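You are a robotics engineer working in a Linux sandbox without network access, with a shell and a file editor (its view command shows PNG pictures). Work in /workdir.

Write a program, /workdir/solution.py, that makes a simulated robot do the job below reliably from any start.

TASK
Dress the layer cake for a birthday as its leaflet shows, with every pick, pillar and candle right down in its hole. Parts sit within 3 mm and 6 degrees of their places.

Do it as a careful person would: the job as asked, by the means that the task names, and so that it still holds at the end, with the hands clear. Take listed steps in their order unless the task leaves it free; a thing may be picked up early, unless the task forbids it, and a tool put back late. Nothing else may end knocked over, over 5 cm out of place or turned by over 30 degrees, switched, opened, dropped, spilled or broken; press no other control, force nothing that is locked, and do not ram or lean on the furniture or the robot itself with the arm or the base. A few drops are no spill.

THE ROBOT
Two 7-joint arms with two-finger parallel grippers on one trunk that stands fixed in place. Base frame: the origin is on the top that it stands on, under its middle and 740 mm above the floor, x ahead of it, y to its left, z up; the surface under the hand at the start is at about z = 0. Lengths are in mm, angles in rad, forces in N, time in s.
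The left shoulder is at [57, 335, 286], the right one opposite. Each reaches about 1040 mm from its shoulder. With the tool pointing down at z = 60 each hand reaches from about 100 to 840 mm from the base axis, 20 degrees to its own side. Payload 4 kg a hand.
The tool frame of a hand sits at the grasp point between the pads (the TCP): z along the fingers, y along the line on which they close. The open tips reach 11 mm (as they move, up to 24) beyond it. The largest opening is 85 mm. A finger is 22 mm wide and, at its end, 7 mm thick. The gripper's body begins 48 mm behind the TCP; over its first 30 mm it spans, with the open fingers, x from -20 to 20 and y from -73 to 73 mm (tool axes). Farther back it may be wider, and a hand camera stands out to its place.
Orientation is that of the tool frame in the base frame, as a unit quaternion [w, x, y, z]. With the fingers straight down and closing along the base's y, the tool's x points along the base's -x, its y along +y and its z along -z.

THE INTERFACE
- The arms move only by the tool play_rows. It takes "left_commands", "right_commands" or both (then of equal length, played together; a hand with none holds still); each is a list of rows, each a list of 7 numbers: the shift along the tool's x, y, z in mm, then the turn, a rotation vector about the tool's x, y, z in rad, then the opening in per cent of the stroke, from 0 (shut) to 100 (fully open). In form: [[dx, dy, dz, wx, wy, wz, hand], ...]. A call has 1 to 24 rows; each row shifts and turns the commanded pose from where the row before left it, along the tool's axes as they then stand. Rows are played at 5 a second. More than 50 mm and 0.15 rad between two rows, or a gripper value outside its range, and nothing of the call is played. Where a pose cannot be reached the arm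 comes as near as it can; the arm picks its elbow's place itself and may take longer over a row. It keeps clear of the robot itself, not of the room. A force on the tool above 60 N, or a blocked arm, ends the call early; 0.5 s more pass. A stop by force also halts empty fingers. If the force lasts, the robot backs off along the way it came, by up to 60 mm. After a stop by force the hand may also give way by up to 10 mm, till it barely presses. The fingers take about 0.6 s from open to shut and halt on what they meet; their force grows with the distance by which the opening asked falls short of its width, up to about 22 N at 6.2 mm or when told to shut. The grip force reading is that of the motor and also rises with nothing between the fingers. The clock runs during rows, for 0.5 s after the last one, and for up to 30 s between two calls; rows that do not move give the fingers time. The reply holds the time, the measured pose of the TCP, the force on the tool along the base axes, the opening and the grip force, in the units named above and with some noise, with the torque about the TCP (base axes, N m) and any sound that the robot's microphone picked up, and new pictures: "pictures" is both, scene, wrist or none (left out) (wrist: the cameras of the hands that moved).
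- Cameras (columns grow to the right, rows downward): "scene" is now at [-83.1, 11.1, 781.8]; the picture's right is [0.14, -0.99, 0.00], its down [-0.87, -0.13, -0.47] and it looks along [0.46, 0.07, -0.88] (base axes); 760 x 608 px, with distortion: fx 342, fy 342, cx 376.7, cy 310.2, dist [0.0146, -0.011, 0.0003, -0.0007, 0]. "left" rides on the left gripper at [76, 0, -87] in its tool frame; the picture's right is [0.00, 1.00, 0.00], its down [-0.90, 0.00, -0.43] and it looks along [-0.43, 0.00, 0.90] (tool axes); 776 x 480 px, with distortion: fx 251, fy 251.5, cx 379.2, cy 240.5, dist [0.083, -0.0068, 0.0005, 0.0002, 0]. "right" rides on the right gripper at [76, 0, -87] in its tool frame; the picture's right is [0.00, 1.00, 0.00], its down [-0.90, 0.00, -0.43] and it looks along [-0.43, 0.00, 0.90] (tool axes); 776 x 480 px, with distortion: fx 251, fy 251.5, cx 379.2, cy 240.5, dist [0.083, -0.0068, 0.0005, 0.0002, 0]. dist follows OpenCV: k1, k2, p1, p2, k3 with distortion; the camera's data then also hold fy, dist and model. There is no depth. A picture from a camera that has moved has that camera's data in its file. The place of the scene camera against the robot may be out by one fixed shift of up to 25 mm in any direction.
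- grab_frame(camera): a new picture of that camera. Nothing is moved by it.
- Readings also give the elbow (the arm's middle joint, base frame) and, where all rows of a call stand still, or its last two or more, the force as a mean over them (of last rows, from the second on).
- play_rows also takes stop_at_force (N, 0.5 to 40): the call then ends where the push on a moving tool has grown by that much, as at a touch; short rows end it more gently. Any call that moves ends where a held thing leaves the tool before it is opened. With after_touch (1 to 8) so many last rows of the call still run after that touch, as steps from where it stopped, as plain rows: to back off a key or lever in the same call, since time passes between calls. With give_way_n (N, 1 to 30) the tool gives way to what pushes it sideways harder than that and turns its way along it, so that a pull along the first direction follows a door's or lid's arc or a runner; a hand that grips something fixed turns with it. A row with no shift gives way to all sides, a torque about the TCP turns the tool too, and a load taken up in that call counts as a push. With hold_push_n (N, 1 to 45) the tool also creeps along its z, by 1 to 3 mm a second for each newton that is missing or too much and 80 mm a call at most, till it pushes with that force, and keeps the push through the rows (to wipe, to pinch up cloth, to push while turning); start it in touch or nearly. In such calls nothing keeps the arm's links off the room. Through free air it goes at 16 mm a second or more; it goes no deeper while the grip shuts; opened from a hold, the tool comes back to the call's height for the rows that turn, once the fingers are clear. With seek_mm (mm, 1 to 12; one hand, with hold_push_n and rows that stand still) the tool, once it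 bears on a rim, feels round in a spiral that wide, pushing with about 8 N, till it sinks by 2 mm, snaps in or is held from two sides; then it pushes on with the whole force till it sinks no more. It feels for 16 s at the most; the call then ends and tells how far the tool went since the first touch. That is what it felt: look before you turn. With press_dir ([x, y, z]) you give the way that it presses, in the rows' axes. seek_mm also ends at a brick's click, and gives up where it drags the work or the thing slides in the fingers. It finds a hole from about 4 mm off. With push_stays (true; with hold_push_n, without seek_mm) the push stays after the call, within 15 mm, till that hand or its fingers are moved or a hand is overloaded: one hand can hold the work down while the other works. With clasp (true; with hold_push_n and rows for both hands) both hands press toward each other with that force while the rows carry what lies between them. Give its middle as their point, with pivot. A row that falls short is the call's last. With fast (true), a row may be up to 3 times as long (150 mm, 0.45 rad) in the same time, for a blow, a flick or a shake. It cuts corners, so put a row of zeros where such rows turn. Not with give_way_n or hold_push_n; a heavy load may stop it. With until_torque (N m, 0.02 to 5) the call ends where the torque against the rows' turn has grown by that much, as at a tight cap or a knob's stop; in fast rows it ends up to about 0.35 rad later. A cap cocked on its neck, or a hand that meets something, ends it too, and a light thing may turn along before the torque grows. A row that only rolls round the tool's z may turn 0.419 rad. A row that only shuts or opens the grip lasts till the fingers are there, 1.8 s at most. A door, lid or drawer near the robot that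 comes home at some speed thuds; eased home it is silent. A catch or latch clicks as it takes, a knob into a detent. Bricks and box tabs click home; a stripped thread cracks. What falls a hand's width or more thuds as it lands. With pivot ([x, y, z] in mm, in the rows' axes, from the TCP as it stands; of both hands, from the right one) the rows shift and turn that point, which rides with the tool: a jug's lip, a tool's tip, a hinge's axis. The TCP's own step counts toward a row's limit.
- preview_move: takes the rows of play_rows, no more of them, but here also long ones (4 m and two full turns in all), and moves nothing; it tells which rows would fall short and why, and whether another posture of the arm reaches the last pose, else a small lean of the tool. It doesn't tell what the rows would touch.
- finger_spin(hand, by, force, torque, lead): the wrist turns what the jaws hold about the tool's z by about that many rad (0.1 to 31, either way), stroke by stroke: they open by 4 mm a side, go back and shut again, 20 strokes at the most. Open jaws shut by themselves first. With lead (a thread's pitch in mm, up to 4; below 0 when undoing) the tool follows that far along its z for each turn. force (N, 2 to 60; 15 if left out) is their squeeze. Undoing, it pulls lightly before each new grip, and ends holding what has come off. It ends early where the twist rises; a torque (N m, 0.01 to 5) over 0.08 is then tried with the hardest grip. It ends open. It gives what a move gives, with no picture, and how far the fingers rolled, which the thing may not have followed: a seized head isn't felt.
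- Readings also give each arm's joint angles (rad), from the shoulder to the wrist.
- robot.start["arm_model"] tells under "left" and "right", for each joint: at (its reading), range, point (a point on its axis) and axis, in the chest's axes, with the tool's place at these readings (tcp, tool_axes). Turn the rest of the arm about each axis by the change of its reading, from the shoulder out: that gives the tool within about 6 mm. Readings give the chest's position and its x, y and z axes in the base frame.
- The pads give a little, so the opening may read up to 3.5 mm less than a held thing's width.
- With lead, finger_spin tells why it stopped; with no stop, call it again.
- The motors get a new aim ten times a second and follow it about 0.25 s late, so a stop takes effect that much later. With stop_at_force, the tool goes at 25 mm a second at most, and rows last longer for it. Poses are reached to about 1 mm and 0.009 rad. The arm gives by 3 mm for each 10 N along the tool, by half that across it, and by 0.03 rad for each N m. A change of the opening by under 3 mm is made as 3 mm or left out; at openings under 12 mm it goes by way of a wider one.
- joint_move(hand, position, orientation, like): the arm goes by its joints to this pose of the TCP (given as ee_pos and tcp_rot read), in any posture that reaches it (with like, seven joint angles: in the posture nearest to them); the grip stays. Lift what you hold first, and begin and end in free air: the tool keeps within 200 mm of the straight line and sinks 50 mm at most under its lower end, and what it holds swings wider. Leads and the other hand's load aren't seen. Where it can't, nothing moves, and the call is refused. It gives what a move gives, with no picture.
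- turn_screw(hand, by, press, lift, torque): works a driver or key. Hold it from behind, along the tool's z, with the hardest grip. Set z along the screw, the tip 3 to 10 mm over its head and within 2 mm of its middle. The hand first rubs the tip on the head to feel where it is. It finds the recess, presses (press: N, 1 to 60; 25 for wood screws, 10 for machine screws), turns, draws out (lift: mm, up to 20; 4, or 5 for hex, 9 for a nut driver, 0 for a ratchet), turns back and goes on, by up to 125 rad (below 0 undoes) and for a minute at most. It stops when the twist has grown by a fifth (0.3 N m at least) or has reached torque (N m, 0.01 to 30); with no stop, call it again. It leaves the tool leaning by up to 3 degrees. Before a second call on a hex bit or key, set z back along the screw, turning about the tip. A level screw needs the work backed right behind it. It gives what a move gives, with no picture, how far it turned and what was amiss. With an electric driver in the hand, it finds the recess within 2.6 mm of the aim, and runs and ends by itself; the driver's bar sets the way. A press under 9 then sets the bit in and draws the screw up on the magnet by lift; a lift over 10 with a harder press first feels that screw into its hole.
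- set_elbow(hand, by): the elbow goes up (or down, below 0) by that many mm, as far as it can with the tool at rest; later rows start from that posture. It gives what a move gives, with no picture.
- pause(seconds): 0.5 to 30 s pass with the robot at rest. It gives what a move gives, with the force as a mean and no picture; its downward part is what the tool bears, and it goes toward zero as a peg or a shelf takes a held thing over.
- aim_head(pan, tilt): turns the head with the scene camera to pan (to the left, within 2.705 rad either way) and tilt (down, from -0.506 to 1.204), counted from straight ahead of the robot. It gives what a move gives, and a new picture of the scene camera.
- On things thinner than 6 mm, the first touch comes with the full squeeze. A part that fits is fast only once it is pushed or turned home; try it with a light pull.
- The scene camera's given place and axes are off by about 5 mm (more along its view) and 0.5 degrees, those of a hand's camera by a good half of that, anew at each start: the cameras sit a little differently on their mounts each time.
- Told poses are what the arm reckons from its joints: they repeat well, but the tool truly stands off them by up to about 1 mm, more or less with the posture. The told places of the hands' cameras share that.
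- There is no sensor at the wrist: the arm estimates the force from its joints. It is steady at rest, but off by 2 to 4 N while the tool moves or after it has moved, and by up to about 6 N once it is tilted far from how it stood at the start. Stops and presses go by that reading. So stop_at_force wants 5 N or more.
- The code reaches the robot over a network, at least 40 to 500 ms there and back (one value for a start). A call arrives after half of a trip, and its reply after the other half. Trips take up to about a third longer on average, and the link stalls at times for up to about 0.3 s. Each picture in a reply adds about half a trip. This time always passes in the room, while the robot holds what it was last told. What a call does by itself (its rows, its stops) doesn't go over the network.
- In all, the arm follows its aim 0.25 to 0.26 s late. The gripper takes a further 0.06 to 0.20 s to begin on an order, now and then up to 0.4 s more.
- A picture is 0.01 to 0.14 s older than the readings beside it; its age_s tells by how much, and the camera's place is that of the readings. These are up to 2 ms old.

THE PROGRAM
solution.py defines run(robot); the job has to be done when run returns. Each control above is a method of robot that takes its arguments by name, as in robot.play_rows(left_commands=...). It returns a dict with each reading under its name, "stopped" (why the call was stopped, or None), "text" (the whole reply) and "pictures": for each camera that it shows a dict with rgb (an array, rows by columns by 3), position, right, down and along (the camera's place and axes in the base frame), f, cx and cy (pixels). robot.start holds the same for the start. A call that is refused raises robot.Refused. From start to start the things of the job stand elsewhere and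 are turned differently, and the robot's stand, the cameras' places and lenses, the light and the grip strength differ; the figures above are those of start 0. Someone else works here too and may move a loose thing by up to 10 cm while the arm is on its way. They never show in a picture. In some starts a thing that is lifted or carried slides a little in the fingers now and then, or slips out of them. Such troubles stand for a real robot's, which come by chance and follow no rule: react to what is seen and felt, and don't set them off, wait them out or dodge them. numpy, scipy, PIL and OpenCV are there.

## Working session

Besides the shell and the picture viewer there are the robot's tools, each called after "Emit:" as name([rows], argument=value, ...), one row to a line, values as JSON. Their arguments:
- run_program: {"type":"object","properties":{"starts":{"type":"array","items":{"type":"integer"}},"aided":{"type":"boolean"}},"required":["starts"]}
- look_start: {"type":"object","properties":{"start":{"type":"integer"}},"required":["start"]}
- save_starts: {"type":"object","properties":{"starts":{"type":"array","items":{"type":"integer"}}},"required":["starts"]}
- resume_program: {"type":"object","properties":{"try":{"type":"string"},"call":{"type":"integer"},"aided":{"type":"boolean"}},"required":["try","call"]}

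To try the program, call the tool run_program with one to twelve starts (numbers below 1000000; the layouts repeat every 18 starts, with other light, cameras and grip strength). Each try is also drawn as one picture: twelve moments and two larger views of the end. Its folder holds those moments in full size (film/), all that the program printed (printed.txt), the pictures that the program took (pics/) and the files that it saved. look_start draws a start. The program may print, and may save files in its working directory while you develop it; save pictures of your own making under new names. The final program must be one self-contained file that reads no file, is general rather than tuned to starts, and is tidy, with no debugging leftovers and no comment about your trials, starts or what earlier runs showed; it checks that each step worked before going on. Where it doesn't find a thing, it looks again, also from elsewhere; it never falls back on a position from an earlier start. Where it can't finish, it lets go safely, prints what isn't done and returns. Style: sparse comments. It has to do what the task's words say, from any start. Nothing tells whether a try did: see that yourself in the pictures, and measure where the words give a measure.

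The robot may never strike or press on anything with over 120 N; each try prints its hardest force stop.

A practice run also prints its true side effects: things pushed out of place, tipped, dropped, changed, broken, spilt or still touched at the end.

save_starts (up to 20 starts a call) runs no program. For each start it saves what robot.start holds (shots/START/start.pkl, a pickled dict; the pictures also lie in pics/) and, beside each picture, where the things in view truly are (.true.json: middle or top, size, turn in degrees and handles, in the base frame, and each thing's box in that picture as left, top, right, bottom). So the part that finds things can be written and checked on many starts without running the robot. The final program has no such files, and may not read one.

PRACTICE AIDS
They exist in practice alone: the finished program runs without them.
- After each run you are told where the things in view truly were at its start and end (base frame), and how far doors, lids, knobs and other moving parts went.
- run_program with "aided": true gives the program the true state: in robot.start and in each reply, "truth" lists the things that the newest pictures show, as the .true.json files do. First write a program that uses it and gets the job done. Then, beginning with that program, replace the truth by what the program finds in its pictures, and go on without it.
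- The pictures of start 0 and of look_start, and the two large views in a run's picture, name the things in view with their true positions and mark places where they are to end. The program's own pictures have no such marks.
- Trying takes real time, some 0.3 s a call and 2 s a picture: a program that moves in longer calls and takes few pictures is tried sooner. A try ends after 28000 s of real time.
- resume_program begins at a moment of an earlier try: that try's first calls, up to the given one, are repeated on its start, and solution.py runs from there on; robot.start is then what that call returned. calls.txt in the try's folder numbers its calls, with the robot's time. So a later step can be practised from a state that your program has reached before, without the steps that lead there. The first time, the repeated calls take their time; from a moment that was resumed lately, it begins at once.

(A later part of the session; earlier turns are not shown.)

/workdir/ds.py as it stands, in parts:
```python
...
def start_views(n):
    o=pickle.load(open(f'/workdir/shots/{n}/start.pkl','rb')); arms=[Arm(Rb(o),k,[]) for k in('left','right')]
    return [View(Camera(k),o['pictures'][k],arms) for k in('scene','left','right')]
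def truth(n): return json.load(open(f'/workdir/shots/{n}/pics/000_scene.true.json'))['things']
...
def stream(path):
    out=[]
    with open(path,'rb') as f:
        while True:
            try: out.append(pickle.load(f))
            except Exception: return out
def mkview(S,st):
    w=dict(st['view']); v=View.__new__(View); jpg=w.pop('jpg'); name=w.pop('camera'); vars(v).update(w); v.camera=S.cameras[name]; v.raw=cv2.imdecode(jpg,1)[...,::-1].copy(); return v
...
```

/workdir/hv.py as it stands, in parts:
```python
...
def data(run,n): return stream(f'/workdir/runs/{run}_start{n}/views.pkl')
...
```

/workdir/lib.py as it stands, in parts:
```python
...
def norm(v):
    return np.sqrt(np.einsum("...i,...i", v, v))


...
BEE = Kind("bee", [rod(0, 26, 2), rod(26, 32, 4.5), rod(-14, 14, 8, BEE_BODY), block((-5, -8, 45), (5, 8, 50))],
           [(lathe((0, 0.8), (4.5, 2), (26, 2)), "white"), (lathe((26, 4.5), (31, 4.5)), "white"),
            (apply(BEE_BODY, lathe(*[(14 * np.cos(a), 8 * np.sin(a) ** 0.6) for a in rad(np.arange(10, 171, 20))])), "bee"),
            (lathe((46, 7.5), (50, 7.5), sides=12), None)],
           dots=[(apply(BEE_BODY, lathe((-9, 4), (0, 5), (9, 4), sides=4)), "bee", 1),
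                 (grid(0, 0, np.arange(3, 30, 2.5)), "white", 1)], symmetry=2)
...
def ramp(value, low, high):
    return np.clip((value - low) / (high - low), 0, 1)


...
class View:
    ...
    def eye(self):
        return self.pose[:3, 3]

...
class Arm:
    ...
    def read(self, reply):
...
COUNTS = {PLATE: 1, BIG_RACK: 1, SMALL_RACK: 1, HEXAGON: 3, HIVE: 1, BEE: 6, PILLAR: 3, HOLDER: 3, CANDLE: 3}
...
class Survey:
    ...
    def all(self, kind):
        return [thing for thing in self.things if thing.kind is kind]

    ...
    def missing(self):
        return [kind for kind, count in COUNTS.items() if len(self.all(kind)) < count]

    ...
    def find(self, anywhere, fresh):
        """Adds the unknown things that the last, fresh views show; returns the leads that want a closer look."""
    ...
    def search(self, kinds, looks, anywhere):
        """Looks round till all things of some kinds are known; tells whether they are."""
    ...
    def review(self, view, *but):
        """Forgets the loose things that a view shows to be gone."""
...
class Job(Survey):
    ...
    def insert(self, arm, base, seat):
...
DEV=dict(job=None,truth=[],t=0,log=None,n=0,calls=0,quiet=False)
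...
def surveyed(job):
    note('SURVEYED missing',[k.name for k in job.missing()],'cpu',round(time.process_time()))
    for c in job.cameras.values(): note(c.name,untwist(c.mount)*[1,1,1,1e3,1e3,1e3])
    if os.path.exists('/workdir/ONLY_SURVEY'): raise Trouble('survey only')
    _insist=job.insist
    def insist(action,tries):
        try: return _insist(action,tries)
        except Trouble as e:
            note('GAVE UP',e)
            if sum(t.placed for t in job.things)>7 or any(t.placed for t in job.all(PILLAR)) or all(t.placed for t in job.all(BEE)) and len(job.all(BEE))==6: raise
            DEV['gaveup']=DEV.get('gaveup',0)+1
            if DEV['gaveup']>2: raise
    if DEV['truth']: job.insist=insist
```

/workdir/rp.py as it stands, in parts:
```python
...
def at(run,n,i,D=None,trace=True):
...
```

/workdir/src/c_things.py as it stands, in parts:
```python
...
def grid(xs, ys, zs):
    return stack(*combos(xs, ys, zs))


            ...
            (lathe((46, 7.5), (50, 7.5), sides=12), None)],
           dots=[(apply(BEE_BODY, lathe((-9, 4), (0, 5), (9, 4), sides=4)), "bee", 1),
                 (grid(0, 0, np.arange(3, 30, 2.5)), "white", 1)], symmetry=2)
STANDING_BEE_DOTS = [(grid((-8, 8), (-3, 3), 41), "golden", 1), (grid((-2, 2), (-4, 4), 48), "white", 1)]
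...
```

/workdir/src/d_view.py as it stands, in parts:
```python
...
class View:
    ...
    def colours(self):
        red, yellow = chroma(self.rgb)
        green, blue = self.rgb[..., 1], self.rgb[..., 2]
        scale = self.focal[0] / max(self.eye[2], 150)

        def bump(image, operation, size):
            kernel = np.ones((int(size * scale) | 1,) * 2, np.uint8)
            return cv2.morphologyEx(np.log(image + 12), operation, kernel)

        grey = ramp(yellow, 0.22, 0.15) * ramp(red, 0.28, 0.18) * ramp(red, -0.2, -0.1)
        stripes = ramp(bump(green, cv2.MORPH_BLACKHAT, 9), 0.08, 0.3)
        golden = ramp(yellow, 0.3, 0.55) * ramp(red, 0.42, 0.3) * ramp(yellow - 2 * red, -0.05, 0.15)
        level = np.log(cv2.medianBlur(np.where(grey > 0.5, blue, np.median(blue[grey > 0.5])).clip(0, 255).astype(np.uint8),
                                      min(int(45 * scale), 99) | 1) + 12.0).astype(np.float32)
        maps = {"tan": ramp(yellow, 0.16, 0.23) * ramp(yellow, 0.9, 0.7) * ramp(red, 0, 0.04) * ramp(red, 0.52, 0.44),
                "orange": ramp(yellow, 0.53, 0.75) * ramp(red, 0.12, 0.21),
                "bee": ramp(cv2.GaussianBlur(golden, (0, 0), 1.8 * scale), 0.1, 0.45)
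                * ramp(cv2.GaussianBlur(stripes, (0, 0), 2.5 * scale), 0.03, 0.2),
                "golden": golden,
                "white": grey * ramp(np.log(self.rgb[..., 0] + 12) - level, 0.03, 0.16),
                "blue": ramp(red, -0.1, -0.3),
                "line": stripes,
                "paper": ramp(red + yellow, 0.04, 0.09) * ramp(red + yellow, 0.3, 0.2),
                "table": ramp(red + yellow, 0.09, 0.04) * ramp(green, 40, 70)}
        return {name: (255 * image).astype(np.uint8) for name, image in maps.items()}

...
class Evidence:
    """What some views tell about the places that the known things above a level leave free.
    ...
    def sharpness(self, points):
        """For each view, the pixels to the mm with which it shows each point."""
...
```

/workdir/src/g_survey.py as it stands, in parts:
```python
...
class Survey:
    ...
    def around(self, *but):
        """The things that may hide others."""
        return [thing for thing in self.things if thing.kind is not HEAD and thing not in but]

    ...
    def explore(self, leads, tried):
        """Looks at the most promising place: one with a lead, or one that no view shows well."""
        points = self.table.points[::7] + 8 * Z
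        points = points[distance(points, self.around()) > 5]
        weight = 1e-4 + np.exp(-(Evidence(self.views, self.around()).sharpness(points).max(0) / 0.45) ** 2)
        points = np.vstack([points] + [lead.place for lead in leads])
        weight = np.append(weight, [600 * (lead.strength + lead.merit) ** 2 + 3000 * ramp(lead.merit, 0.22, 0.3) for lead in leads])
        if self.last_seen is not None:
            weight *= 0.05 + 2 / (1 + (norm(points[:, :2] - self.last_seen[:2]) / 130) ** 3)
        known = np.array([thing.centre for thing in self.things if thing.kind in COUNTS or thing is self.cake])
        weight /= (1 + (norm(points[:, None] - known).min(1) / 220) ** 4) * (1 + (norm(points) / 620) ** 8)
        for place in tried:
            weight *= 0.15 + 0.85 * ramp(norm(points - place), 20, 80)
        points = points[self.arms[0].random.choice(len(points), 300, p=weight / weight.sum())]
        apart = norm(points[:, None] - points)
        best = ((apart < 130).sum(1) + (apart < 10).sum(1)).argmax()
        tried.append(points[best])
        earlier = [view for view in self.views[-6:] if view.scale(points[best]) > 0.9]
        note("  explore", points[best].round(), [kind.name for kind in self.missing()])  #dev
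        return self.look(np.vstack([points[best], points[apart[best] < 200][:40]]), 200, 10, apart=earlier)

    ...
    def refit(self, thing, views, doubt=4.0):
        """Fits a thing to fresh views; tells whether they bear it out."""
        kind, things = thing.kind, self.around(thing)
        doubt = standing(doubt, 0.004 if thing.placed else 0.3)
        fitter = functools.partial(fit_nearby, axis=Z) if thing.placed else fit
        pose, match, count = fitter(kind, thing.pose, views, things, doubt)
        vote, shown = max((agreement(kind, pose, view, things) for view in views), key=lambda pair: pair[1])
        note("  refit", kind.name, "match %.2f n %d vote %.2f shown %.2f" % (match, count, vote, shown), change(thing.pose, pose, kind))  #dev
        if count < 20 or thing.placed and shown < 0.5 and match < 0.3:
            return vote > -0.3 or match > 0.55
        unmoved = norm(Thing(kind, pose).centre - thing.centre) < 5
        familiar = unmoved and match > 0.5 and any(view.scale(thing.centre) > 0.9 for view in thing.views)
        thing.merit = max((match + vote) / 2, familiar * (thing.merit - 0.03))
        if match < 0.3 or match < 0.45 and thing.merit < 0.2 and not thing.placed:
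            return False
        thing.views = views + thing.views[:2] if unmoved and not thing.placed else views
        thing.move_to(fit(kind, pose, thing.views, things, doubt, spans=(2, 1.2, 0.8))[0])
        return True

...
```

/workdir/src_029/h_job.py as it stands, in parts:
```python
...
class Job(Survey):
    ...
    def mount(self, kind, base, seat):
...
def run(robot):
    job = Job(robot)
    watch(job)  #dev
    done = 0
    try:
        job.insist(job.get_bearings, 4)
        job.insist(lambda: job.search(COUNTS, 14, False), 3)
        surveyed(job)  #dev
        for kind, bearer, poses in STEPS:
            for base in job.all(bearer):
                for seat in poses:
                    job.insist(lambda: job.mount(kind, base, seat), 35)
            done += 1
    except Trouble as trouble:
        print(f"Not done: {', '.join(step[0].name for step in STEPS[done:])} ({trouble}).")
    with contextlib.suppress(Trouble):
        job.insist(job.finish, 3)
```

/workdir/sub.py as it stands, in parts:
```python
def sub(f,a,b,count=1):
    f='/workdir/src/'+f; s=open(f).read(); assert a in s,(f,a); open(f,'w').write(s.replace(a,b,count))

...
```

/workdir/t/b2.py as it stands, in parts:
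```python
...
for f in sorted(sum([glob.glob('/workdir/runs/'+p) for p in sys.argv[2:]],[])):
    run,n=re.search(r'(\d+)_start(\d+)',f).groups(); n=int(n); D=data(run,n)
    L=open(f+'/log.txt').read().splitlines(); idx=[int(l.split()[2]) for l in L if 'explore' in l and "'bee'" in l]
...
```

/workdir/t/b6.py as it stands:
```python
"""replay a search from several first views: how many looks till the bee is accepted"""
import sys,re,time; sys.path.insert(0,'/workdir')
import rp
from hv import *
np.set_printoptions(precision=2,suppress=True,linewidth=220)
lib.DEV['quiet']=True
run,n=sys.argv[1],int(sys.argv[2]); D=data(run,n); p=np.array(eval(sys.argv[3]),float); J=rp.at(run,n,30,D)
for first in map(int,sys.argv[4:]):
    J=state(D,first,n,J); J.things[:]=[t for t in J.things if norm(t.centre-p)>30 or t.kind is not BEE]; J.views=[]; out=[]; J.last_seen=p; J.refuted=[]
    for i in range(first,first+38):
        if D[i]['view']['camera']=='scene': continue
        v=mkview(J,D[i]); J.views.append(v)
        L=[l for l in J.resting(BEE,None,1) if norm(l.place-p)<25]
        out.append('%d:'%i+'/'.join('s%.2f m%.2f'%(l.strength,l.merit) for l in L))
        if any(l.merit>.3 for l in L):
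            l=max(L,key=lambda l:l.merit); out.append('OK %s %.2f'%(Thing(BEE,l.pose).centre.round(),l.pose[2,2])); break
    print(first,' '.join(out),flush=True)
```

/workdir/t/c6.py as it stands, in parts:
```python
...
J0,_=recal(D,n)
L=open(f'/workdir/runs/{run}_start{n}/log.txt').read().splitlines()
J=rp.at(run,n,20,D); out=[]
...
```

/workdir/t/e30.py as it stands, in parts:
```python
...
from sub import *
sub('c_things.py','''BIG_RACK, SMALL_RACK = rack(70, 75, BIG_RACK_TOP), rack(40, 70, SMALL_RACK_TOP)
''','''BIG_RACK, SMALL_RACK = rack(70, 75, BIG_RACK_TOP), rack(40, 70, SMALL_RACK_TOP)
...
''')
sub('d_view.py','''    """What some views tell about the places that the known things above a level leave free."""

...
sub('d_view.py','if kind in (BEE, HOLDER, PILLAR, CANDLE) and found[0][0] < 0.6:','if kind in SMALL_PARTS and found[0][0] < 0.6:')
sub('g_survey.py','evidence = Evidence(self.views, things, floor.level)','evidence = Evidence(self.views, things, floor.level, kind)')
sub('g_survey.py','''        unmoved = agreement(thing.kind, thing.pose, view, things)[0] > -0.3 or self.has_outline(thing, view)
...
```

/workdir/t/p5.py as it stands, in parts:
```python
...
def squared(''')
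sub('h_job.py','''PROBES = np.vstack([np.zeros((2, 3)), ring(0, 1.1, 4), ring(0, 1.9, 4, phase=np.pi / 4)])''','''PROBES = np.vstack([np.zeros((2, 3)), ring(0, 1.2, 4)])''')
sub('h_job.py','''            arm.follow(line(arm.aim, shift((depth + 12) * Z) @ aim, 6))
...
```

```bash
cd /workdir && cat ds.py | head -60; cat > t/r9.py <<'EOF'
"""replay surveys with variants of the bee map: python t/r9.py variant part"""
import sys,glob,re,time; sys.path.insert(0,'/workdir')
from rp import *
runs=[(m[1],int(m[2])) for f in sorted(glob.glob('/workdir/runs/02[4-9]_start*')) for m in [re.search(r'(\d+)_start(\d+)',f)]]
var=sys.argv[1]; runs=runs[int(sys.argv[2])::2]
lib.DEV['quiet']=True
orig=View.__dict__['colours'].func
def colours(s):
    m=orig(s); sc=s.focal[0]/max(s.eye[2],150)
    m['blob']=(255*ramp(cv2.GaussianBlur(m['bee']/np.float32(255),(0,0),3*sc),.05,.3)).astype(np.uint8)
    if var=='all': m['bee']=m['blob']
    return m
if var!='old':
    View.colours=functools.cached_property(colours); View.colours.__set_name__(View,'colours')
    BEE.dots=[(BEE.dots[0][0],'blob',1),(BEE.dots[1][0],'white',.7)]
for run,n in runs:
    log=open(f"/workdir/runs/{run}_start{n}/log.txt").read().splitlines()
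    if not any("SURVEYED" in l for l in log): continue
    last=int(next(l for l in log if 'SURVEYED' in l).split()[2]); first=int(next(l for l in log if 'cand' in l).split()[2])
    D=data(run,n); J=at(run,n,last-1,D); J.things[:]=[t for t in J.things if t.kind not in COUNTS]
    V=[mkview(J,D[i]) for i in range(last)]
    J.views=V[3:first]; J.find(False,len(J.views))
    for v in V[first:]:
        if v.camera.name!='scene': J.review(v); J.views.append(v); J.find(False,1)
    T=[x for x in truth(n%18) if 'bee' in x['name']]; out=[]
    for t in J.all(BEE):
        x=min(T,key=lambda x:norm(t.centre-x['centre'])); e=norm(t.centre-x['centre'])
        out.append('%.2f%s'%(t.merit,'' if e<4 else '!%d'%e))
    print(run,n,[k.name for k in J.missing()],' '.join(out),flush=True)
EOF
```

```text
from lib import *
import pickle,json
from geo import show
np.set_printoptions(precision=2,suppress=True,linewidth=200)
class Rb:
    def __init__(s,o): s.start=o
def start_views(n):
    o=pickle.load(open(f'/workdir/shots/{n}/start.pkl','rb')); arms=[Arm(Rb(o),k,[]) for k in('left','right')]
    return [View(Camera(k),o['pictures'][k],arms) for k in('scene','left','right')]
def truth(n): return json.load(open(f'/workdir/shots/{n}/pics/000_scene.true.json'))['things']
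def overlay(v,kind,pose,things=(),k=3,half=None,img=None,label=''):
    c=apply(pose,kind.centre[None])[0]; u=v.project(c).round(); half=half or int(kind.radius*v.scale(c)*1.05+8)
    k=k if img is None else img/(2*half)
    im=cv2.resize(cv2.getRectSubPix(v.raw,(2*half,2*half),tuple(map(float,u-.5))),None,fx=k,fy=k,interpolation=cv2.INTER_CUBIC)
    p,n,col=outline(kind,pose,v,things)
    for a in (v.project(apply(pose,p))-u+half+.5)*k-.5: cv2.circle(im,tuple((a*16).round().astype(int).tolist()),10,(255,0,0),-1,cv2.LINE_AA,4)
    cv2.putText(im,label,(2,11),0,.4,(0,0,255),1); return im
import lib,fake
def load(run,n,name='views.pkl'):
    d=pickle.load(open(f'/workdir/runs/{run}_start{n}/{name}','rb')); S=Survey(fake.Fake(n%18))
    for k,c in d['cams'].items(): vars(S.cameras[k]).update(c)
    S.views=[]
    for w in d['views']:
        v=View.__new__(View); vars(v).update(w); v.camera=S.cameras[w['camera']]; S.views.append(v)
    S.things[:]=[Thing(getattr(lib,k),p) for k,p in d['things']]; S.cake=S.all(CAKE)[0]; S.leaflet=S.all(LEAFLET)[0]
    return S
def report(S,n):
    out=[]
    for t in truth(n%18)[1:]:
        c=[x for x in S.things if x.kind.name.split()[-1]==t['name'].split()[-1] and x.kind is not CAKE]
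        if not c: out.append(t['name']+' MISSING'); continue
        x=min(c,key=lambda x:norm(x.centre-t['centre'])); e=norm(x.centre-t['centre']); tl=np.degrees(np.arccos(x.pose[2,2].clip(-1,1)))
        if e>3.5 or abs(tl-t['tilt'])>8: out.append(f"{t['name']} {t['centre']} off {e:.0f} tilt {tl:.0f}/{t['tilt']}")
    return out
def mosaic(S,views=None,z=8,step=1.5,box=(-200,720,-620,680),marks=True):
    views=views or S.views
    xs=np.arange(box[1],box[0],-step); ys=np.arange(box[3],box[2],-step)
    P=stack(*np.meshgrid(xs,ys,indexing='ij'),z)
    E=Evidence(views,[t for t in S.things if t.kind in (TRUNK,CAKE,LEAFLET)]); best=np.zeros(P.shape[:2]); im=np.zeros(P.shape,np.uint8)
    for v,f in zip(views,E.free):
        e=Evidence([],[]); e.views=[v]; e.free=[f]; s=e.sharpness(P)[0]; m=s>best; best[m]=s[m]; im[m]=(lookup(v.raw,v.project(P[m]))*v.camera.gain).clip(0,255)
    if marks:
        for t in S.things:
            if t.kind in COUNTS:
                px=lambda p:(int((box[3]-p[1])/step),int((box[1]-p[0])/step))
                cv2.circle(im,px(t.centre),int(t.kind.radius/step),(255,0,0),1); cv2.putText(im,t.kind.name[:3],px(t.centre+[0,-t.kind.radius,0]),0,.4,(0,0,255),1)
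    return im
import glob
def stream(path):
    out=[]
    with open(path,'rb') as f:
        while True:
            try: out.append(pickle.load(f))
            except Exception: return out
def mkview(S,st):
    w=dict(st['view']); v=View.__new__(View); jpg=w.pop('jpg'); name=w.pop('camera'); vars(v).update(w); v.camera=S.cameras[name]; v.raw=cv2.imdecode(jpg,1)[...,::-1].copy(); return v
def load2(run,n,upto=None,fixed=False,first=0,cls=None):
    """state at record upto (inclusive), with views first..upto"""
    D=stream(f'/workdir/runs/{run}_start{n}/views.pkl'); D=D[:None if upto is None else upto+1]; st=D[-1]
    S=(cls or Survey)(fake.Fake(n%18))
```

```bash
cd /workdir && export OMP_NUM_THREADS=1 OPENBLAS_NUM_THREADS=1; time (for v in old dots all; do (python t/r9.py $v 0 > /tmp/r9_${v}_0.txt 2>&1 &  python t/r9.py $v 1 > /tmp/r9_${v}_1.txt 2>&1; wait); done); for v in old dots all; do cat /tmp/r9_${v}_?.txt | sort > /tmp/r9_$v.txt; done; paste -d'|' /tmp/r9_old.txt /tmp/r9_dots.txt /tmp/r9_all.txt | sed -E 's/\|0[0-9]+ [0-9]+/ |/g'
```

```text
Still running in the background as job /tmp/bash_jobs.1000/2afa05d09ac0 (pid 24348).
```

```bash
cd /workdir; J=/tmp/bash_jobs.1000/2afa05d09ac0; cat $J/rc 2>/dev/null; cat $J/stdout $J/stderr; wc -l /tmp/r9_*; ps aux | grep r9.py | head
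```

```text
   7 /tmp/r9_all_0.txt
   9 /tmp/r9_all_1.txt
  18 /tmp/r9_dots_0.txt
  18 /tmp/r9_dots_1.txt
  18 /tmp/r9_old_0.txt
  18 /tmp/r9_old_1.txt
  88 total
agent    24390  0.0  0.0   4320  2680 ?        S    02:58   0:00 grep r9.py
```

```bash
J=/tmp/bash_jobs.1000/2afa05d09ac0; cat $J/stdout | cut -c1-220; cat $J/stderr
```

```text
024 12 ['plate', 'holder'] 0.66 0.51!190 0.68!36 0.69!95 0.53 0.44!255 | ['plate', 'holder'] 0.75 0.60!190 0.70!36 0.69!95 0.61 0.53!255 | ['plate', 'holder'] 0.77 0.60!190 0.70!36 0.69!95 0.61 0.53!255
024 13 ['bee'] 0.66 0.57 0.57!77 0.57!115 0.69!387 | ['bee'] 0.71 0.66 0.63!77 0.63!115 0.74!387 | ['bee'] 0.71 0.66 0.63!77 0.74!387
024 14 [] 0.69 0.66!84 0.60!219 0.54!179 0.69 0.57!344 | [] 0.75 0.70!84 0.67!219 0.61!179 0.71 0.62!344 | [] 0.75 0.70!84 0.67!219 0.61!179 0.71 0.70!346
024 15 ['bee'] 0.61 0.75!312 0.68!318 0.42!69 0.73 | ['bee'] 0.63 0.72!318 0.69!312 0.71!70 0.79 | ['bee'] 0.63 0.69!312 0.71!70 0.79 0.69!318
024 16 [] 0.67 0.71!38 0.68!73 0.66 0.49!114 0.39!69 | [] 0.70!69 0.76 0.73!38 0.73!73 0.73 0.68!116 | [] 0.76 0.73!38 0.73!73 0.73 0.68!116 0.57!68
024 17 [] 0.67 0.66 0.65!114 0.47!102 0.39!76 0.65!126 | [] 0.73 0.71 0.70!114 0.50!103 0.50!76 0.69!126 | [] 0.73 0.71 0.70!114 0.50!103 0.50!76 0.69!126
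025 27 ['bee'] 0.63 0.58!196 0.63!351 0.43!220 | ['bee'] 0.74 0.66!196 0.72!351 0.49!221 0.51!118 | ['bee'] 0.74 0.67!196 0.72!351 0.49!221 0.51!118
025 29 [] 0.62 0.61 0.54!88 0.53!104 0.52!37 0.74!341 | [] 0.74 0.68 0.60!88 0.60!104 0.57!37 0.78!341 | [] 0.74 0.68 0.60!88 0.60!104 0.57!37 0.78!341
025 30 ['bee'] 0.66 0.64!190 0.70!36 0.75!96 0.68 | [] 0.73 0.72!190 0.75!36 0.74!96 0.73 0.45!256 | [] 0.73 0.72!190 0.75!36 0.74!96 0.73 0.45!256
025 31 ['bee'] 0.62 0.68!77 0.60!115 0.48 0.70!387 | ['bee'] 0.75 0.69!76 0.69!115 0.57 0.75!387 | ['bee'] 0.75 0.73!76 0.57 0.75!387 0.62!115
025 33 ['bee'] 0.57 0.70 0.47!319 0.68!314 | ['bee'] 0.63 0.74 0.67!70 0.52!319 0.70!314 | ['bee'] 0.63 0.74 0.67!70 0.75!314
025 34 [] 0.70!40 0.53!70 0.67 0.71!72 0.58 0.59!118 | [] 0.66!41 0.67!70 0.73 0.72!72 0.74!118 0.58 | [] 0.66!41 0.67!70 0.73 0.72!72 0.74!118 0.58
026 108 [] 0.62 0.61!115 0.57!132 0.57!122 0.56 0.47!80 | [] 0.69!115 0.65!132 0.64 0.68!122 0.60 0.55!80 | [] 0.69!115 0.65!132 0.64 0.68!122 0.60 0.55!80
026 109 [] 0.70 0.61 0.62!73 0.62!50 0.57!74 0.63!354 | [] 0.70 0.67 0.68!72 0.66!50 0.64!74 0.65!354 | [] 0.70 0.67 0.68!72 0.66!50 0.64!74 0.65!354
026 110 ['bee'] 0.58!174 0.76!68 0.63 0.52!120 0.45!92 | ['bee'] 0.68!92 0.66!174 0.67!68 0.64 0.72!122 | ['bee'] 0.68!92 0.72!122 0.66!174 0.67!68 0.64
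026 111 ['bee'] 0.73 0.70!30 0.70 0.68!112 0.54!30 | ['bee'] 0.79 0.79!112 0.74!30 0.73 0.61!30 | [] 0.79 0.79!112 0.74!30 0.73 0.67!148 0.61!30
026 112 ['holder'] 0.71!423 0.57 0.56!72 0.49!92 0.43 0.58!141 | ['holder'] 0.76!423 0.63 0.59!72 0.53!92 0.43 0.65!142 | ['holder'] 0.76!423 0.63 0.59!72 0.53!92 0.43 0.65!142
026 113 ['holder'] 0.77!336 0.69!261 0.67 0.69!127 0.66 0.47!373 | ['holder'] 0.61!373 0.79!336 0.73!262 0.76 0.74!127 0.72 | ['holder'] 0.61!373 0.79!336 0.74!262 0.76 0.74!127 0.72
027 114 ['candle'] 0.63!365 0.72!221 0.71!181 0.50 0.62 0.63!290 | ['candle'] 0.72!365 0.77!221 0.75!181 0.62 0.68 0.72!290 | ['bee', 'candle'] 0.72!365 0.77!221 0.75!181 0.62 0.68
027 115 ['bee', 'holder'] 0.65!248 0.73!278 0.62!57 0.60 0.51 | ['holder'] 0.71!248 0.77!278 0.69!57 0.68 0.56 0.45!314 | ['holder'] 0.71!248 0.77!278 0.69!57 0.68 0.56 0.45!314
027 116 ['bee'] 0.72!135 0.74!218 0.80 0.54!54 0.44 | ['bee'] 0.66!134 0.80!218 0.81 0.54!54 0.51 | ['bee'] 0.66!134 0.80!218 0.81 0.54!54 0.51
027 118 [] 0.61!294 0.68!103 0.66!149 0.56 0.57 0.55!163 | [] 0.69!294 0.73!103 0.70!149 0.62 0.71 0.62!163 | [] 0.69!294 0.73!103 0.70!149 0.62 0.71 0.62!163
027 130 [] 0.75!424 0.74!141 0.63!72 0.56 0.64!93 0.67 | [] 0.79!424 0.77!141 0.66!72 0.57 0.67!93 0.70 | [] 0.80!424 0.77!141 0.66!72 0.56 0.67!93 0.70
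027 131 ['bee'] 0.57!261 0.65 0.64 0.68!128 0.62!336 | [] 0.46!372 0.60!261 0.68 0.74 0.73!128 0.68!336 | [] 0.46!372 0.60!261 0.68 0.74 0.73!128 0.68!336
028 117 ['bee'] 0.61 0.63!351 0.80!196 0.42!118 | ['bee'] 0.66 0.69!351 0.44!219 0.67!196 0.51!118 | ['bee'] 0.66 0.69!351 0.44!219 0.67!196 0.51!118
028 119 [] 0.63 0.55 0.54!105 0.53!86 0.48!36 0.75!340 | [] 0.69 0.63 0.61!86 0.59!105 0.54!36 0.80!340 | [] 0.69 0.63 0.61!86 0.59!105 0.54!36 0.80!340
028 120 [] 0.72 0.68!190 0.74!35 0.57!94 0.53 0.44!254 | [] 0.82 0.71!190 0.76!35 0.61!94 0.58 0.61!254 | [] 0.81 0.71!190 0.76!35 0.61!94 0.58 0.61!254
028 121 ['bee'] 0.70 0.64!77 0.60 0.43!116 0.76!387 | ['bee'] 0.67 0.68!77 0.74 0.48!116 0.66!387 | ['bee'] 0.67 0.68!77 0.74 0.48!116 0.66!387
028 123 ['bee'] 0.77 0.72!71 0.68!312 0.48!319 0.68 | ['bee'] 0.82 0.72!71 0.71!312 0.50!319 0.71 | ['bee'] 0.82 0.72!71 0.74!312 0.71 0.63!318
028 128 [] 0.70!123 0.50!172 0.47 0.39!93 0.57!66 0.57 | [] 0.75!124 0.53!91 0.58!172 0.36!4 0.64!66 0.59 | [] 0.75!124 0.53!91 0.58!172 0.36!4 0.64!66 0.59
029 117 [] 0.72!196 0.61!221 0.48 0.63!350 0.62 0.54!118 | [] 0.71!196 0.69 0.68!221 0.71!350 0.71 0.60!117 | [] 0.71!196 0.63 0.68!221 0.71!350 0.71 0.60!117
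029 128 [] 0.51!92 0.69!122 0.66!172 0.40 0.76!68 0.57 | [] 0.60!92 0.77!122 0.72!172 0.46!4 0.67!68 0.61 | [] 0.60!92 0.77!122 0.72!172 0.46!4 0.67!68 0.61
029 135 ['bee'] 0.71!196 0.51 0.34!216 0.78!350 0.66!118 | [] 0.76!196 0.68 0.32!216 0.80!350 0.76!118 0.38 | [] 0.76!196 0.65 0.32!216 0.75!350 0.76!118 0.38
029 139 ['bee', 'holder'] 0.66 0.55!76 0.51!115 0.57 0.70!387 | ['bee', 'holder'] 0.74 0.61!76 0.57!115 0.64 0.77!387 | ['bee', 'holder'] 0.74 0.61!76 0.64 0.77!387
029 146 [] 0.65!123 0.62!92 0.61!69 0.60 0.58!172 0.43!6 | [] 0.72!123 0.73!92 0.63!69 0.65 0.76!172 0.55!6 | [] 0.72!123 0.73!92 0.63!69 0.65 0.76!172 0.55!6
029 156 [] 0.52!191 0.68!36 0.58!94 0.57 0.58!254 0.70 | [] 0.58!191 0.72!36 0.65!94 0.62 0.68!254 0.75 | [] 0.58!191 0.72!36 0.65!94 0.62 0.68!254 0.75

real	18m52.574s
user	34m21.034s
sys	0m16.157s
```

```bash
cd /workdir && cat > t/e31.py <<'EOF'
import sys; sys.path.insert(0,'/workdir')
from sub import *
sub('c_things.py','''(9, 4), sides=4)), "bee", 1),
                 (grid(0, 0, np.arange(3, 30, 2.5)), "white", 1)], symmetry=2)''','''(9, 4), sides=4)), "near bee", 1),
                 (grid(0, 0, np.arange(3, 30, 2.5)), "white", 0.7)], symmetry=2)''')
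sub('d_view.py','''        level = np.log(cv2.medianBlur(''','''        bee = (ramp(cv2.GaussianBlur(golden, (0, 0), 1.8 * scale), 0.1, 0.45)
               * ramp(cv2.GaussianBlur(stripes, (0, 0), 2.5 * scale), 0.03, 0.2))
        level = np.log(cv2.medianBlur(''')
sub('d_view.py','''                "bee": ramp(cv2.GaussianBlur(golden, (0, 0), 1.8 * scale), 0.1, 0.45)
                * ramp(cv2.GaussianBlur(stripes, (0, 0), 2.5 * scale), 0.03, 0.2),
''','''                "bee": bee,
                "near bee": ramp(cv2.GaussianBlur(bee, (0, 0), 3 * scale), 0.05, 0.3),
''')
sub('g_survey.py','thing.merit = max((match + vote) / 2, familiar * (thing.merit - 0.03))','thing.merit = max(min((match + vote) / 2, match), familiar * (thing.merit - 0.03))')
sub('g_survey.py','Evidence(self.views, self.around()).sharpness(points).max(0)','Evidence(self.views, self.around(), sought=BEE).sharpness(points).max(0)')
sub('h_job.py','job.mount(kind, base, seat), 35)','job.mount(kind, base, seat), 45)')
EOF
python t/e31.py && python build.py && python t/b6.py 029 117 315,296,9 359 380 398 420 437 455 476 495 528 548 567 586
```

```text
359 359:s0.79 m0.37 OK [312. 293.   8.] -0.00
380 381: 383: 385: 387: 389: 391: 393: 395:s0.39 m0.00/s0.25 m0.00 398:s0.59 m0.26/s0.28 m0.31 OK [328. 284.  14.] -0.03
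398 398:s0.63 m0.26 400:s0.63 m0.00 402:s0.43 m0.00 404:s0.43 m0.00 406:s0.43 m0.00 408:s0.43 m0.00 410:s0.17 m0.47 OK [314. 295.  10.] 0.34
420 420: 422: 424: 426: 428: 430:s0.52 m0.52 OK [315. 295.   9.] 0.36
437 437: 439:s0.12 m0.27 441:s0.12 m0.00 443:s0.11 m0.31 OK [337. 290.  14.] 0.00
455 455: 457: 459:s0.10 m0.21 461:s0.10 m0.00 463:s0.10 m0.00 465:s0.10 m0.00 467:s0.12 m0.43 OK [314. 296.  10.] 0.34
476 476: 478: 480:s0.64 m0.27 482:s0.19 m0.30 484:s0.16 m0.00 486:s0.16 m0.00 488:s0.16 m0.00 490:s0.16 m0.00 492:s0.16 m0.36 OK [321. 284.  14.] -0.00
495 496: 498: 500:s0.48 m0.00/s0.41 m0.00 502:s0.48 m0.00/s0.41 m0.00 504:s0.48 m0.00/s0.41 m0.00 506:s0.48 m0.00/s0.41 m0.00 508:s0.48 m0.00/s0.41 m0.00 510:s0.48 m0.00/s0.41 m0.00 512:s0.48 m0.00/s0.41 m0.00 515:s0.43 m0.00/s0.41 m0.00 517:s0.43 m0.00/s0.41 m0.00 519:s0.43 m0.00/s0.41 m0.00 521:s0.43 m0.00/s0.41 m0.00 523:s0.14 m0.48 OK [315. 296.  10.] 0.34
528 528:s0.66 m0.19 530:s0.12 m0.44 OK [315. 296.  10.] 0.34
548 548:s0.44 m0.21 550:s0.15 m0.51 OK [315. 296.  10.] 0.34
567 567:s0.06 m0.17 569:s0.15 m0.39 OK [319. 296.   8.] -0.00
586 587: 589: 591: 593: 595: 597: 599: 601: 603: 606: 608:s0.66 m0.16 610:s0.12 m0.27 612:s0.12 m0.00 614:s0.12 m0.00 616:s0.12 m0.00 618:s0.12 m0.00 620:s0.12 m0.00 622:s0.11 m0.00
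```

```bash
cd /workdir && cat t/r8.py; python t/r8.py '02[6-9]*' 2>&1 | cut -c1-260 | tail -40
```

```text
"""end-state deviations from the last truths of a run"""
import sys,glob,re; sys.path.insert(0,'/workdir')
from hv import *
def ends(f):
    D=stream(f+'/views.pkl'); T=[st['truth'] for st in D if st['truth']]
    cake=next(t for tr in T[::-1] for t in tr if t['name']=='layer cake'); C=upright(*cake['centre'][:2],0,rad(cake['yaw']))
    last=T[-1]; out={}
    def dev(name,zs,places):
        best={}
        for tr in T[len(T)//6:]:
            ck=next((t for t in tr if t['name']=='layer cake'),None)
            for t in tr:
                if ck and name in t['name'] and abs(t['centre'][2]-zs)<4:
                    C=upright(*ck['centre'][:2],0,rad(ck['yaw'])); d=norm(apply(C,places)[:,:2]-t['centre'][:2]); k=d.argmin()
                    if d[k]<8: best[k]=(d[k],t['centre'][2]-zs,t['tilt'],t['yaw']-ck['yaw'])
        return best
    res=[]
    for name,z,pl in (('bee',75,ring(0,92,12)),('pillar',87,ring(0,46,12)),('plate',157,ring(0,0,1)),('hexagon',152,ring(0,41.5,12)),('beehive',196,ring(0,0,1)),('holder',169,ring(0,41.5,12)),('birthday',203,ring(0,41.5,12))):
        b=dev(name if name!='bee' else 'sugar bee',z,pl)
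        if b:
            v=np.array(list(b.values())); s='%s %d: %.1f z%d t%d'%(name[:4] if name!='beehive' else 'hive',len(b),v[:,0].max(),np.abs(v[:,1]).max(),v[:,2].max())
            if name in('bee','plate','hexagon'): s+=' y%d'%np.abs((v[:,3]+15)%30-15).max()
            res.append(s)
    print(f[-12:],' | '.join(res))
for pat in sys.argv[1:]:
    for f in sorted(glob.glob('/workdir/runs/'+pat)): ends(f)
026_start108 bee 6: 1.1 z0 t0 y0 | pill 3: 0.2 z0 t0 | plat 1: 1.0 z0 t0 y0 | hexa 3: 2.0 z0 t0 y1 | hive 1: 0.0 z0 t0 | hold 3: 2.6 z0 t0 | birt 3: 2.6 z0 t0
026_start109 bee 6: 2.0 z0 t0 y1 | pill 3: 0.8 z0 t0 | plat 1: 0.0 z0 t0 y1 | hexa 3: 1.3 z0 t0 y1 | hive 1: 1.0 z0 t0 | hold 3: 1.3 z0 t0 | birt 3: 1.7 z0 t0
026_start110 bee 6: 1.8 z0 t0 y1 | pill 3: 1.6 z0 t0 | plat 1: 0.0 z0 t0 y1 | hexa 3: 1.7 z0 t0 y1 | hive 1: 1.0 z0 t0 | hold 3: 1.7 z0 t0 | birt 3: 2.3 z0 t0
026_start111 bee 6: 1.1 z0 t0 y1 | pill 3: 1.5 z0 t0 | plat 1: 2.0 z0 t0 y0 | hexa 3: 3.1 z0 t0 y1 | hive 1: 2.0 z0 t0 | hold 3: 3.1 z0 t0 | birt 3: 3.1 z0 t0
026_start112 bee 5: 1.7 z0 t0 y1 | pill 2: 1.0 z0 t0
026_start113 bee 4: 1.1 z0 t0 y0 | pill 2: 0.2 z0 t0
027_start114 bee 6: 1.0 z0 t0 y1 | pill 3: 1.4 z0 t0 | plat 1: 1.4 z0 t0 y0 | hexa 3: 2.0 z0 t0 y1 | hive 1: 2.2 z0 t0 | hold 3: 1.3 z0 t0 | birt 3: 1.3 z0 t0
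027_start115 bee 6: 1.1 z0 t0 y1 | pill 3: 1.0 z0 t0 | plat 1: 1.0 z0 t0 y0 | hexa 3: 1.3 z0 t0 y1 | hive 1: 1.4 z0 t0 | hold 3: 2.1 z0 t0 | birt 3: 1.3 z0 t0
027_start116 bee 6: 1.0 z0 t0 y1 | pill 3: 1.2 z0 t0 | plat 1: 0.0 z0 t0 y0 | hexa 3: 1.3 z0 t0 y0 | hive 1: 1.4 z0 t0 | hold 3: 1.3 z0 t0 | birt 3: 1.3 z0 t0
027_start118 bee 6: 1.6 z0 t0 y0 | pill 3: 1.0 z0 t0 | plat 1: 1.4 z0 t0 y1 | hexa 3: 3.0 z0 t0 y1 | hive 1: 1.0 z0 t0 | hold 3: 3.0 z0 t0 | birt 3: 3.9 z0 t0
027_start130 bee 6: 1.4 z0 t0 y1 | pill 3: 1.0 z0 t0 | plat 1: 1.0 z0 t0 y0 | hexa 3: 2.7 z0 t0 y1 | hive 1: 2.0 z0 t0 | hold 3: 3.2 z0 t0 | birt 3: 3.2 z0 t0
027_start131 bee 6: 1.2 z0 t0 y4 | pill 3: 1.0 z0 t0 | plat 1: 1.4 z0 t0 y0 | hexa 3: 2.5 z0 t0 y1 | hive 1: 1.4 z0 t0 | hold 3: 2.1 z0 t0 | birt 3: 2.0 z0 t0
028_start117 bee 6: 1.1 z0 t0 y0 | pill 3: 1.4 z0 t0 | plat 1: 1.4 z0 t0 y0 | hexa 3: 1.8 z0 t0 y1 | hive 1: 1.4 z0 t0 | hold 3: 2.7 z0 t0 | birt 3: 2.7 z0 t0
028_start119 bee 6: 1.2 z0 t0 y1 | pill 3: 1.4 z0 t0 | plat 1: 1.0 z0 t0 y1 | hexa 3: 2.0 z0 t0 y1 | hive 1: 1.0 z0 t0 | hold 3: 2.5 z0 t0 | birt 3: 2.5 z0 t0
028_start120 bee 6: 1.5 z0 t0 y0 | pill 3: 0.7 z0 t0 | plat 1: 0.0 z0 t0 y0 | hexa 3: 1.3 z0 t0 y1 | hive 1: 0.0 z0 t0 | hold 3: 1.1 z0 t0 | birt 3: 1.1 z0 t0
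028_start121 bee 6: 1.0 z0 t0 y0 | pill 3: 1.0 z0 t0 | plat 1: 1.0 z0 t0 y1 | hexa 3: 2.3 z0 t0 y2 | hive 1: 1.0 z0 t0 | hold 3: 2.0 z0 t0 | birt 3: 2.0 z0 t0
028_start123 bee 6: 1.2 z0 t0 y1 | pill 3: 1.4 z0 t0 | plat 1: 1.4 z0 t0 y0 | hexa 3: 2.1 z0 t0 y1 | hive 1: 1.0 z0 t0 | hold 3: 2.1 z0 t0 | birt 3: 2.1 z0 t0
028_start128 bee 6: 1.2 z0 t0 y2 | pill 3: 1.5 z0 t0 | plat 1: 1.0 z0 t0 y1 | hexa 3: 1.7 z0 t0 y1 | hive 1: 1.0 z0 t0 | hold 3: 2.1 z0 t0 | birt 2: 1.7 z0 t0
029_start117 bee 6: 1.1 z0 t0 y1 | pill 3: 1.4 z0 t0 | plat 1: 1.4 z0 t0 y0 | hexa 3: 2.1 z0 t0 y1 | hive 1: 2.2 z0 t0 | hold 3: 3.4 z0 t0 | birt 3: 3.4 z0 t0
029_start128 bee 6: 1.2 z0 t0 y1 | pill 3: 0.7 z0 t0 | plat 1: 0.0 z0 t0 y0 | hexa 3: 1.6 z0 t0 y0 | hive 1: 1.0 z0 t0 | hold 3: 1.6 z0 t0 | birt 3: 1.6 z0 t0
029_start135 bee 6: 1.1 z0 t0 y0 | pill 3: 0.2 z0 t0 | plat 1: 1.0 z0 t0 y0 | hexa 3: 1.1 z0 t0 y0 | hive 1: 1.0 z0 t0 | hold 3: 1.1 z0 t0 | birt 3: 2.0 z0 t0
029_start139 bee 6: 1.4 z0 t0 y0 | pill 3: 1.2 z0 t0 | plat 1: 1.0 z0 t0 y0 | hexa 3: 2.0 z0 t0 y1 | hive 1: 1.0 z0 t0 | hold 3: 1.8 z0 t0 | birt 3: 1.8 z0 t0
029_start146 bee 6: 2.0 z0 t0 y1 | pill 3: 1.1 z0 t0 | plat 1: 1.0 z0 t0 y0 | hexa 3: 1.0 z0 t0 y0 | hive 1: 1.0 z0 t0 | hold 3: 1.3 z0 t0 | birt 3: 1.3 z0 t0
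029_start156 bee 6: 0.9 z0 t0 y1 | pill 3: 0.7 z0 t0 | plat 1: 1.0 z0 t0 y0 | hexa 3: 1.9 z0 t0 y1 | hive 1: 1.0 z0 t0 | hold 3: 1.9 z0 t0 | birt 3: 1.9 z0 t0
```

```bash
cd /workdir && cat > t/r10.py <<'EOF'
"""signed plate / hex / hive deviations in the base frame"""
import sys,glob,re; sys.path.insert(0,'/workdir')
from hv import *
R=[];H=[]
for f in sorted(glob.glob('/workdir/runs/02[6-9]_start*')):
    D=stream(f+'/views.pkl'); T=[st['truth'] for st in D if st['truth']]; del D
    got={}
    for tr in T[len(T)//2:]:
        for t in tr:
            if t['name']=='layer cake': got['cake']=t
            elif 'plate' in t['name'] and abs(t['centre'][2]-157)<3: got['plate']=t
            elif 'beehive' in t['name'] and abs(t['centre'][2]-196)<3: got['hive']=t
            elif 'hexagon' in t['name'] and abs(t['centre'][2]-152)<3 and 'cake' in got:
                d=np.subtract(t['centre'],got['cake']['centre']); got['hex%d'%(round((np.degrees(np.arctan2(d[1],d[0]))-got['cake']['yaw'])/60)%6)]=t
    if 'hive' not in got: continue
    c=np.array(got['cake']['centre'][:2]); hx=np.array([v['centre'][:2] for k,v in got.items() if 'hex' in k])-c
    arm=re.findall(r'plan (\w+) place w 12',open(f+'/log.txt').read())
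    p=np.array(got['plate']['centre'][:2])-c; h=np.array(got['hive']['centre'][:2])-c
    print(f[-12:],arm[-1:],'plate',p,'hive',h,'hexmean',hx.mean(0).round(1),'r',norm(hx-hx.mean(0)).round(1)); R.append(np.r_[p,h,hx.mean(0)])
print(np.mean(R,0),np.std(R,0))
EOF
python t/r10.py
```

```text
026_start108 ['left'] plate [-1.  0.] hive [0. 0.] hexmean [ 0.  -0.2] r [41.  42.  42.  40.  39.7 41.3]
026_start109 ['left'] plate [0. 0.] hive [-1.  0.] hexmean [-4.4 -7.2] r [38.5 37.3 38.5 49.3 37. ]
026_start110 ['left'] plate [0. 0.] hive [ 0. -1.] hexmean [-10.   -0.5] r [45.8 31.  48.5 31. ]
026_start111 ['left'] plate [ 0. -2.] hive [ 0. -2.] hexmean [-3.8  6. ] r [37.3 48.7 36.6 36.5 36.7]
027_start114 ['left'] plate [-1. -1.] hive [-1. -2.] hexmean [-4.4  6.4] r [37.5 38.1 38.4 49.8 37.3]
027_start115 ['left'] plate [ 0. -1.] hive [ 1. -1.] hexmean [4.8 8. ] r [31.5 30.5 46.6 47.5]
027_start116 ['left'] plate [0. 0.] hive [ 1. -1.] hexmean [-9.5 -0.2] r [47.4 31.5 47.6 30.5]
027_start118 ['left'] plate [ 1. -1.] hive [1. 0.] hexmean [-3.   6.6] r [37.1 37.2 38.4 37.6 50.8]
027_start130 ['left'] plate [ 0. -1.] hive [ 0. -2.] hexmean [-7.6  3. ] r [38.4 38.  37.1 49.4 37. ]
027_start131 ['right'] plate [1. 1.] hive [1. 1.] hexmean [ 6. 10.] r [29.2 46.7 46.8 30.9]
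028_start117 ['left'] plate [ 1. -1.] hive [ 1. -1.] hexmean [-3.4  6.8] r [37.4 37.2 49.8 37.3 37.4]
028_start119 ['left'] plate [ 0. -1.] hive [ 0. -1.] hexmean [-9.5 -1. ] r [46.4 30.5 47.2 30.5]
028_start120 ['right'] plate [0. 0.] hive [0. 0.] hexmean [0.3 0.3] r [41.  40.7 41.1]
028_start121 ['right'] plate [1. 0.] hive [1. 0.] hexmean [ 1.3 -0.7] r [41.3 40.9 40.4]
028_start123 ['left'] plate [-1. -1.] hive [ 0. -1.] hexmean [5.  7.8] r [31.6 47.  31.1 47.2]
028_start128 ['left'] plate [-1.  0.] hive [-1.  0.] hexmean [-0.7 -0.3] r [40.4 41.3 41.7]
029_start117 ['right'] plate [-1. -1.] hive [-2. -1.] hexmean [4.8 7.8] r [30.9 31.2 46.8 46. ]
029_start128 ['left'] plate [0. 0.] hive [0. 1.] hexmean [ 5.2 -9.2] r [48.3 47.7 30.7 31.6]
029_start135 ['left'] plate [ 0. -1.] hive [ 0. -1.] hexmean [5.  8.5] r [31.  31.3 47.  47. ]
029_start139 ['right'] plate [ 0. -1.] hive [ 0. -1.] hexmean [-10.  -1.] r [32.  30.  47.5 46.8]
029_start146 ['left'] plate [-1.  0.] hive [-1.  0.] hexmean [-0.7 -0.3] r [41.3 41.4 40.9]
029_start156 ['left'] plate [ 0. -1.] hive [ 0. -1.] hexmean [-6.5  6.5] r [30.4 46.6 31.1 47.6]
[-0.09 -0.55  0.   -0.64 -1.86  2.59] [0.67 0.66 0.8  0.83 5.39 5.08]
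```

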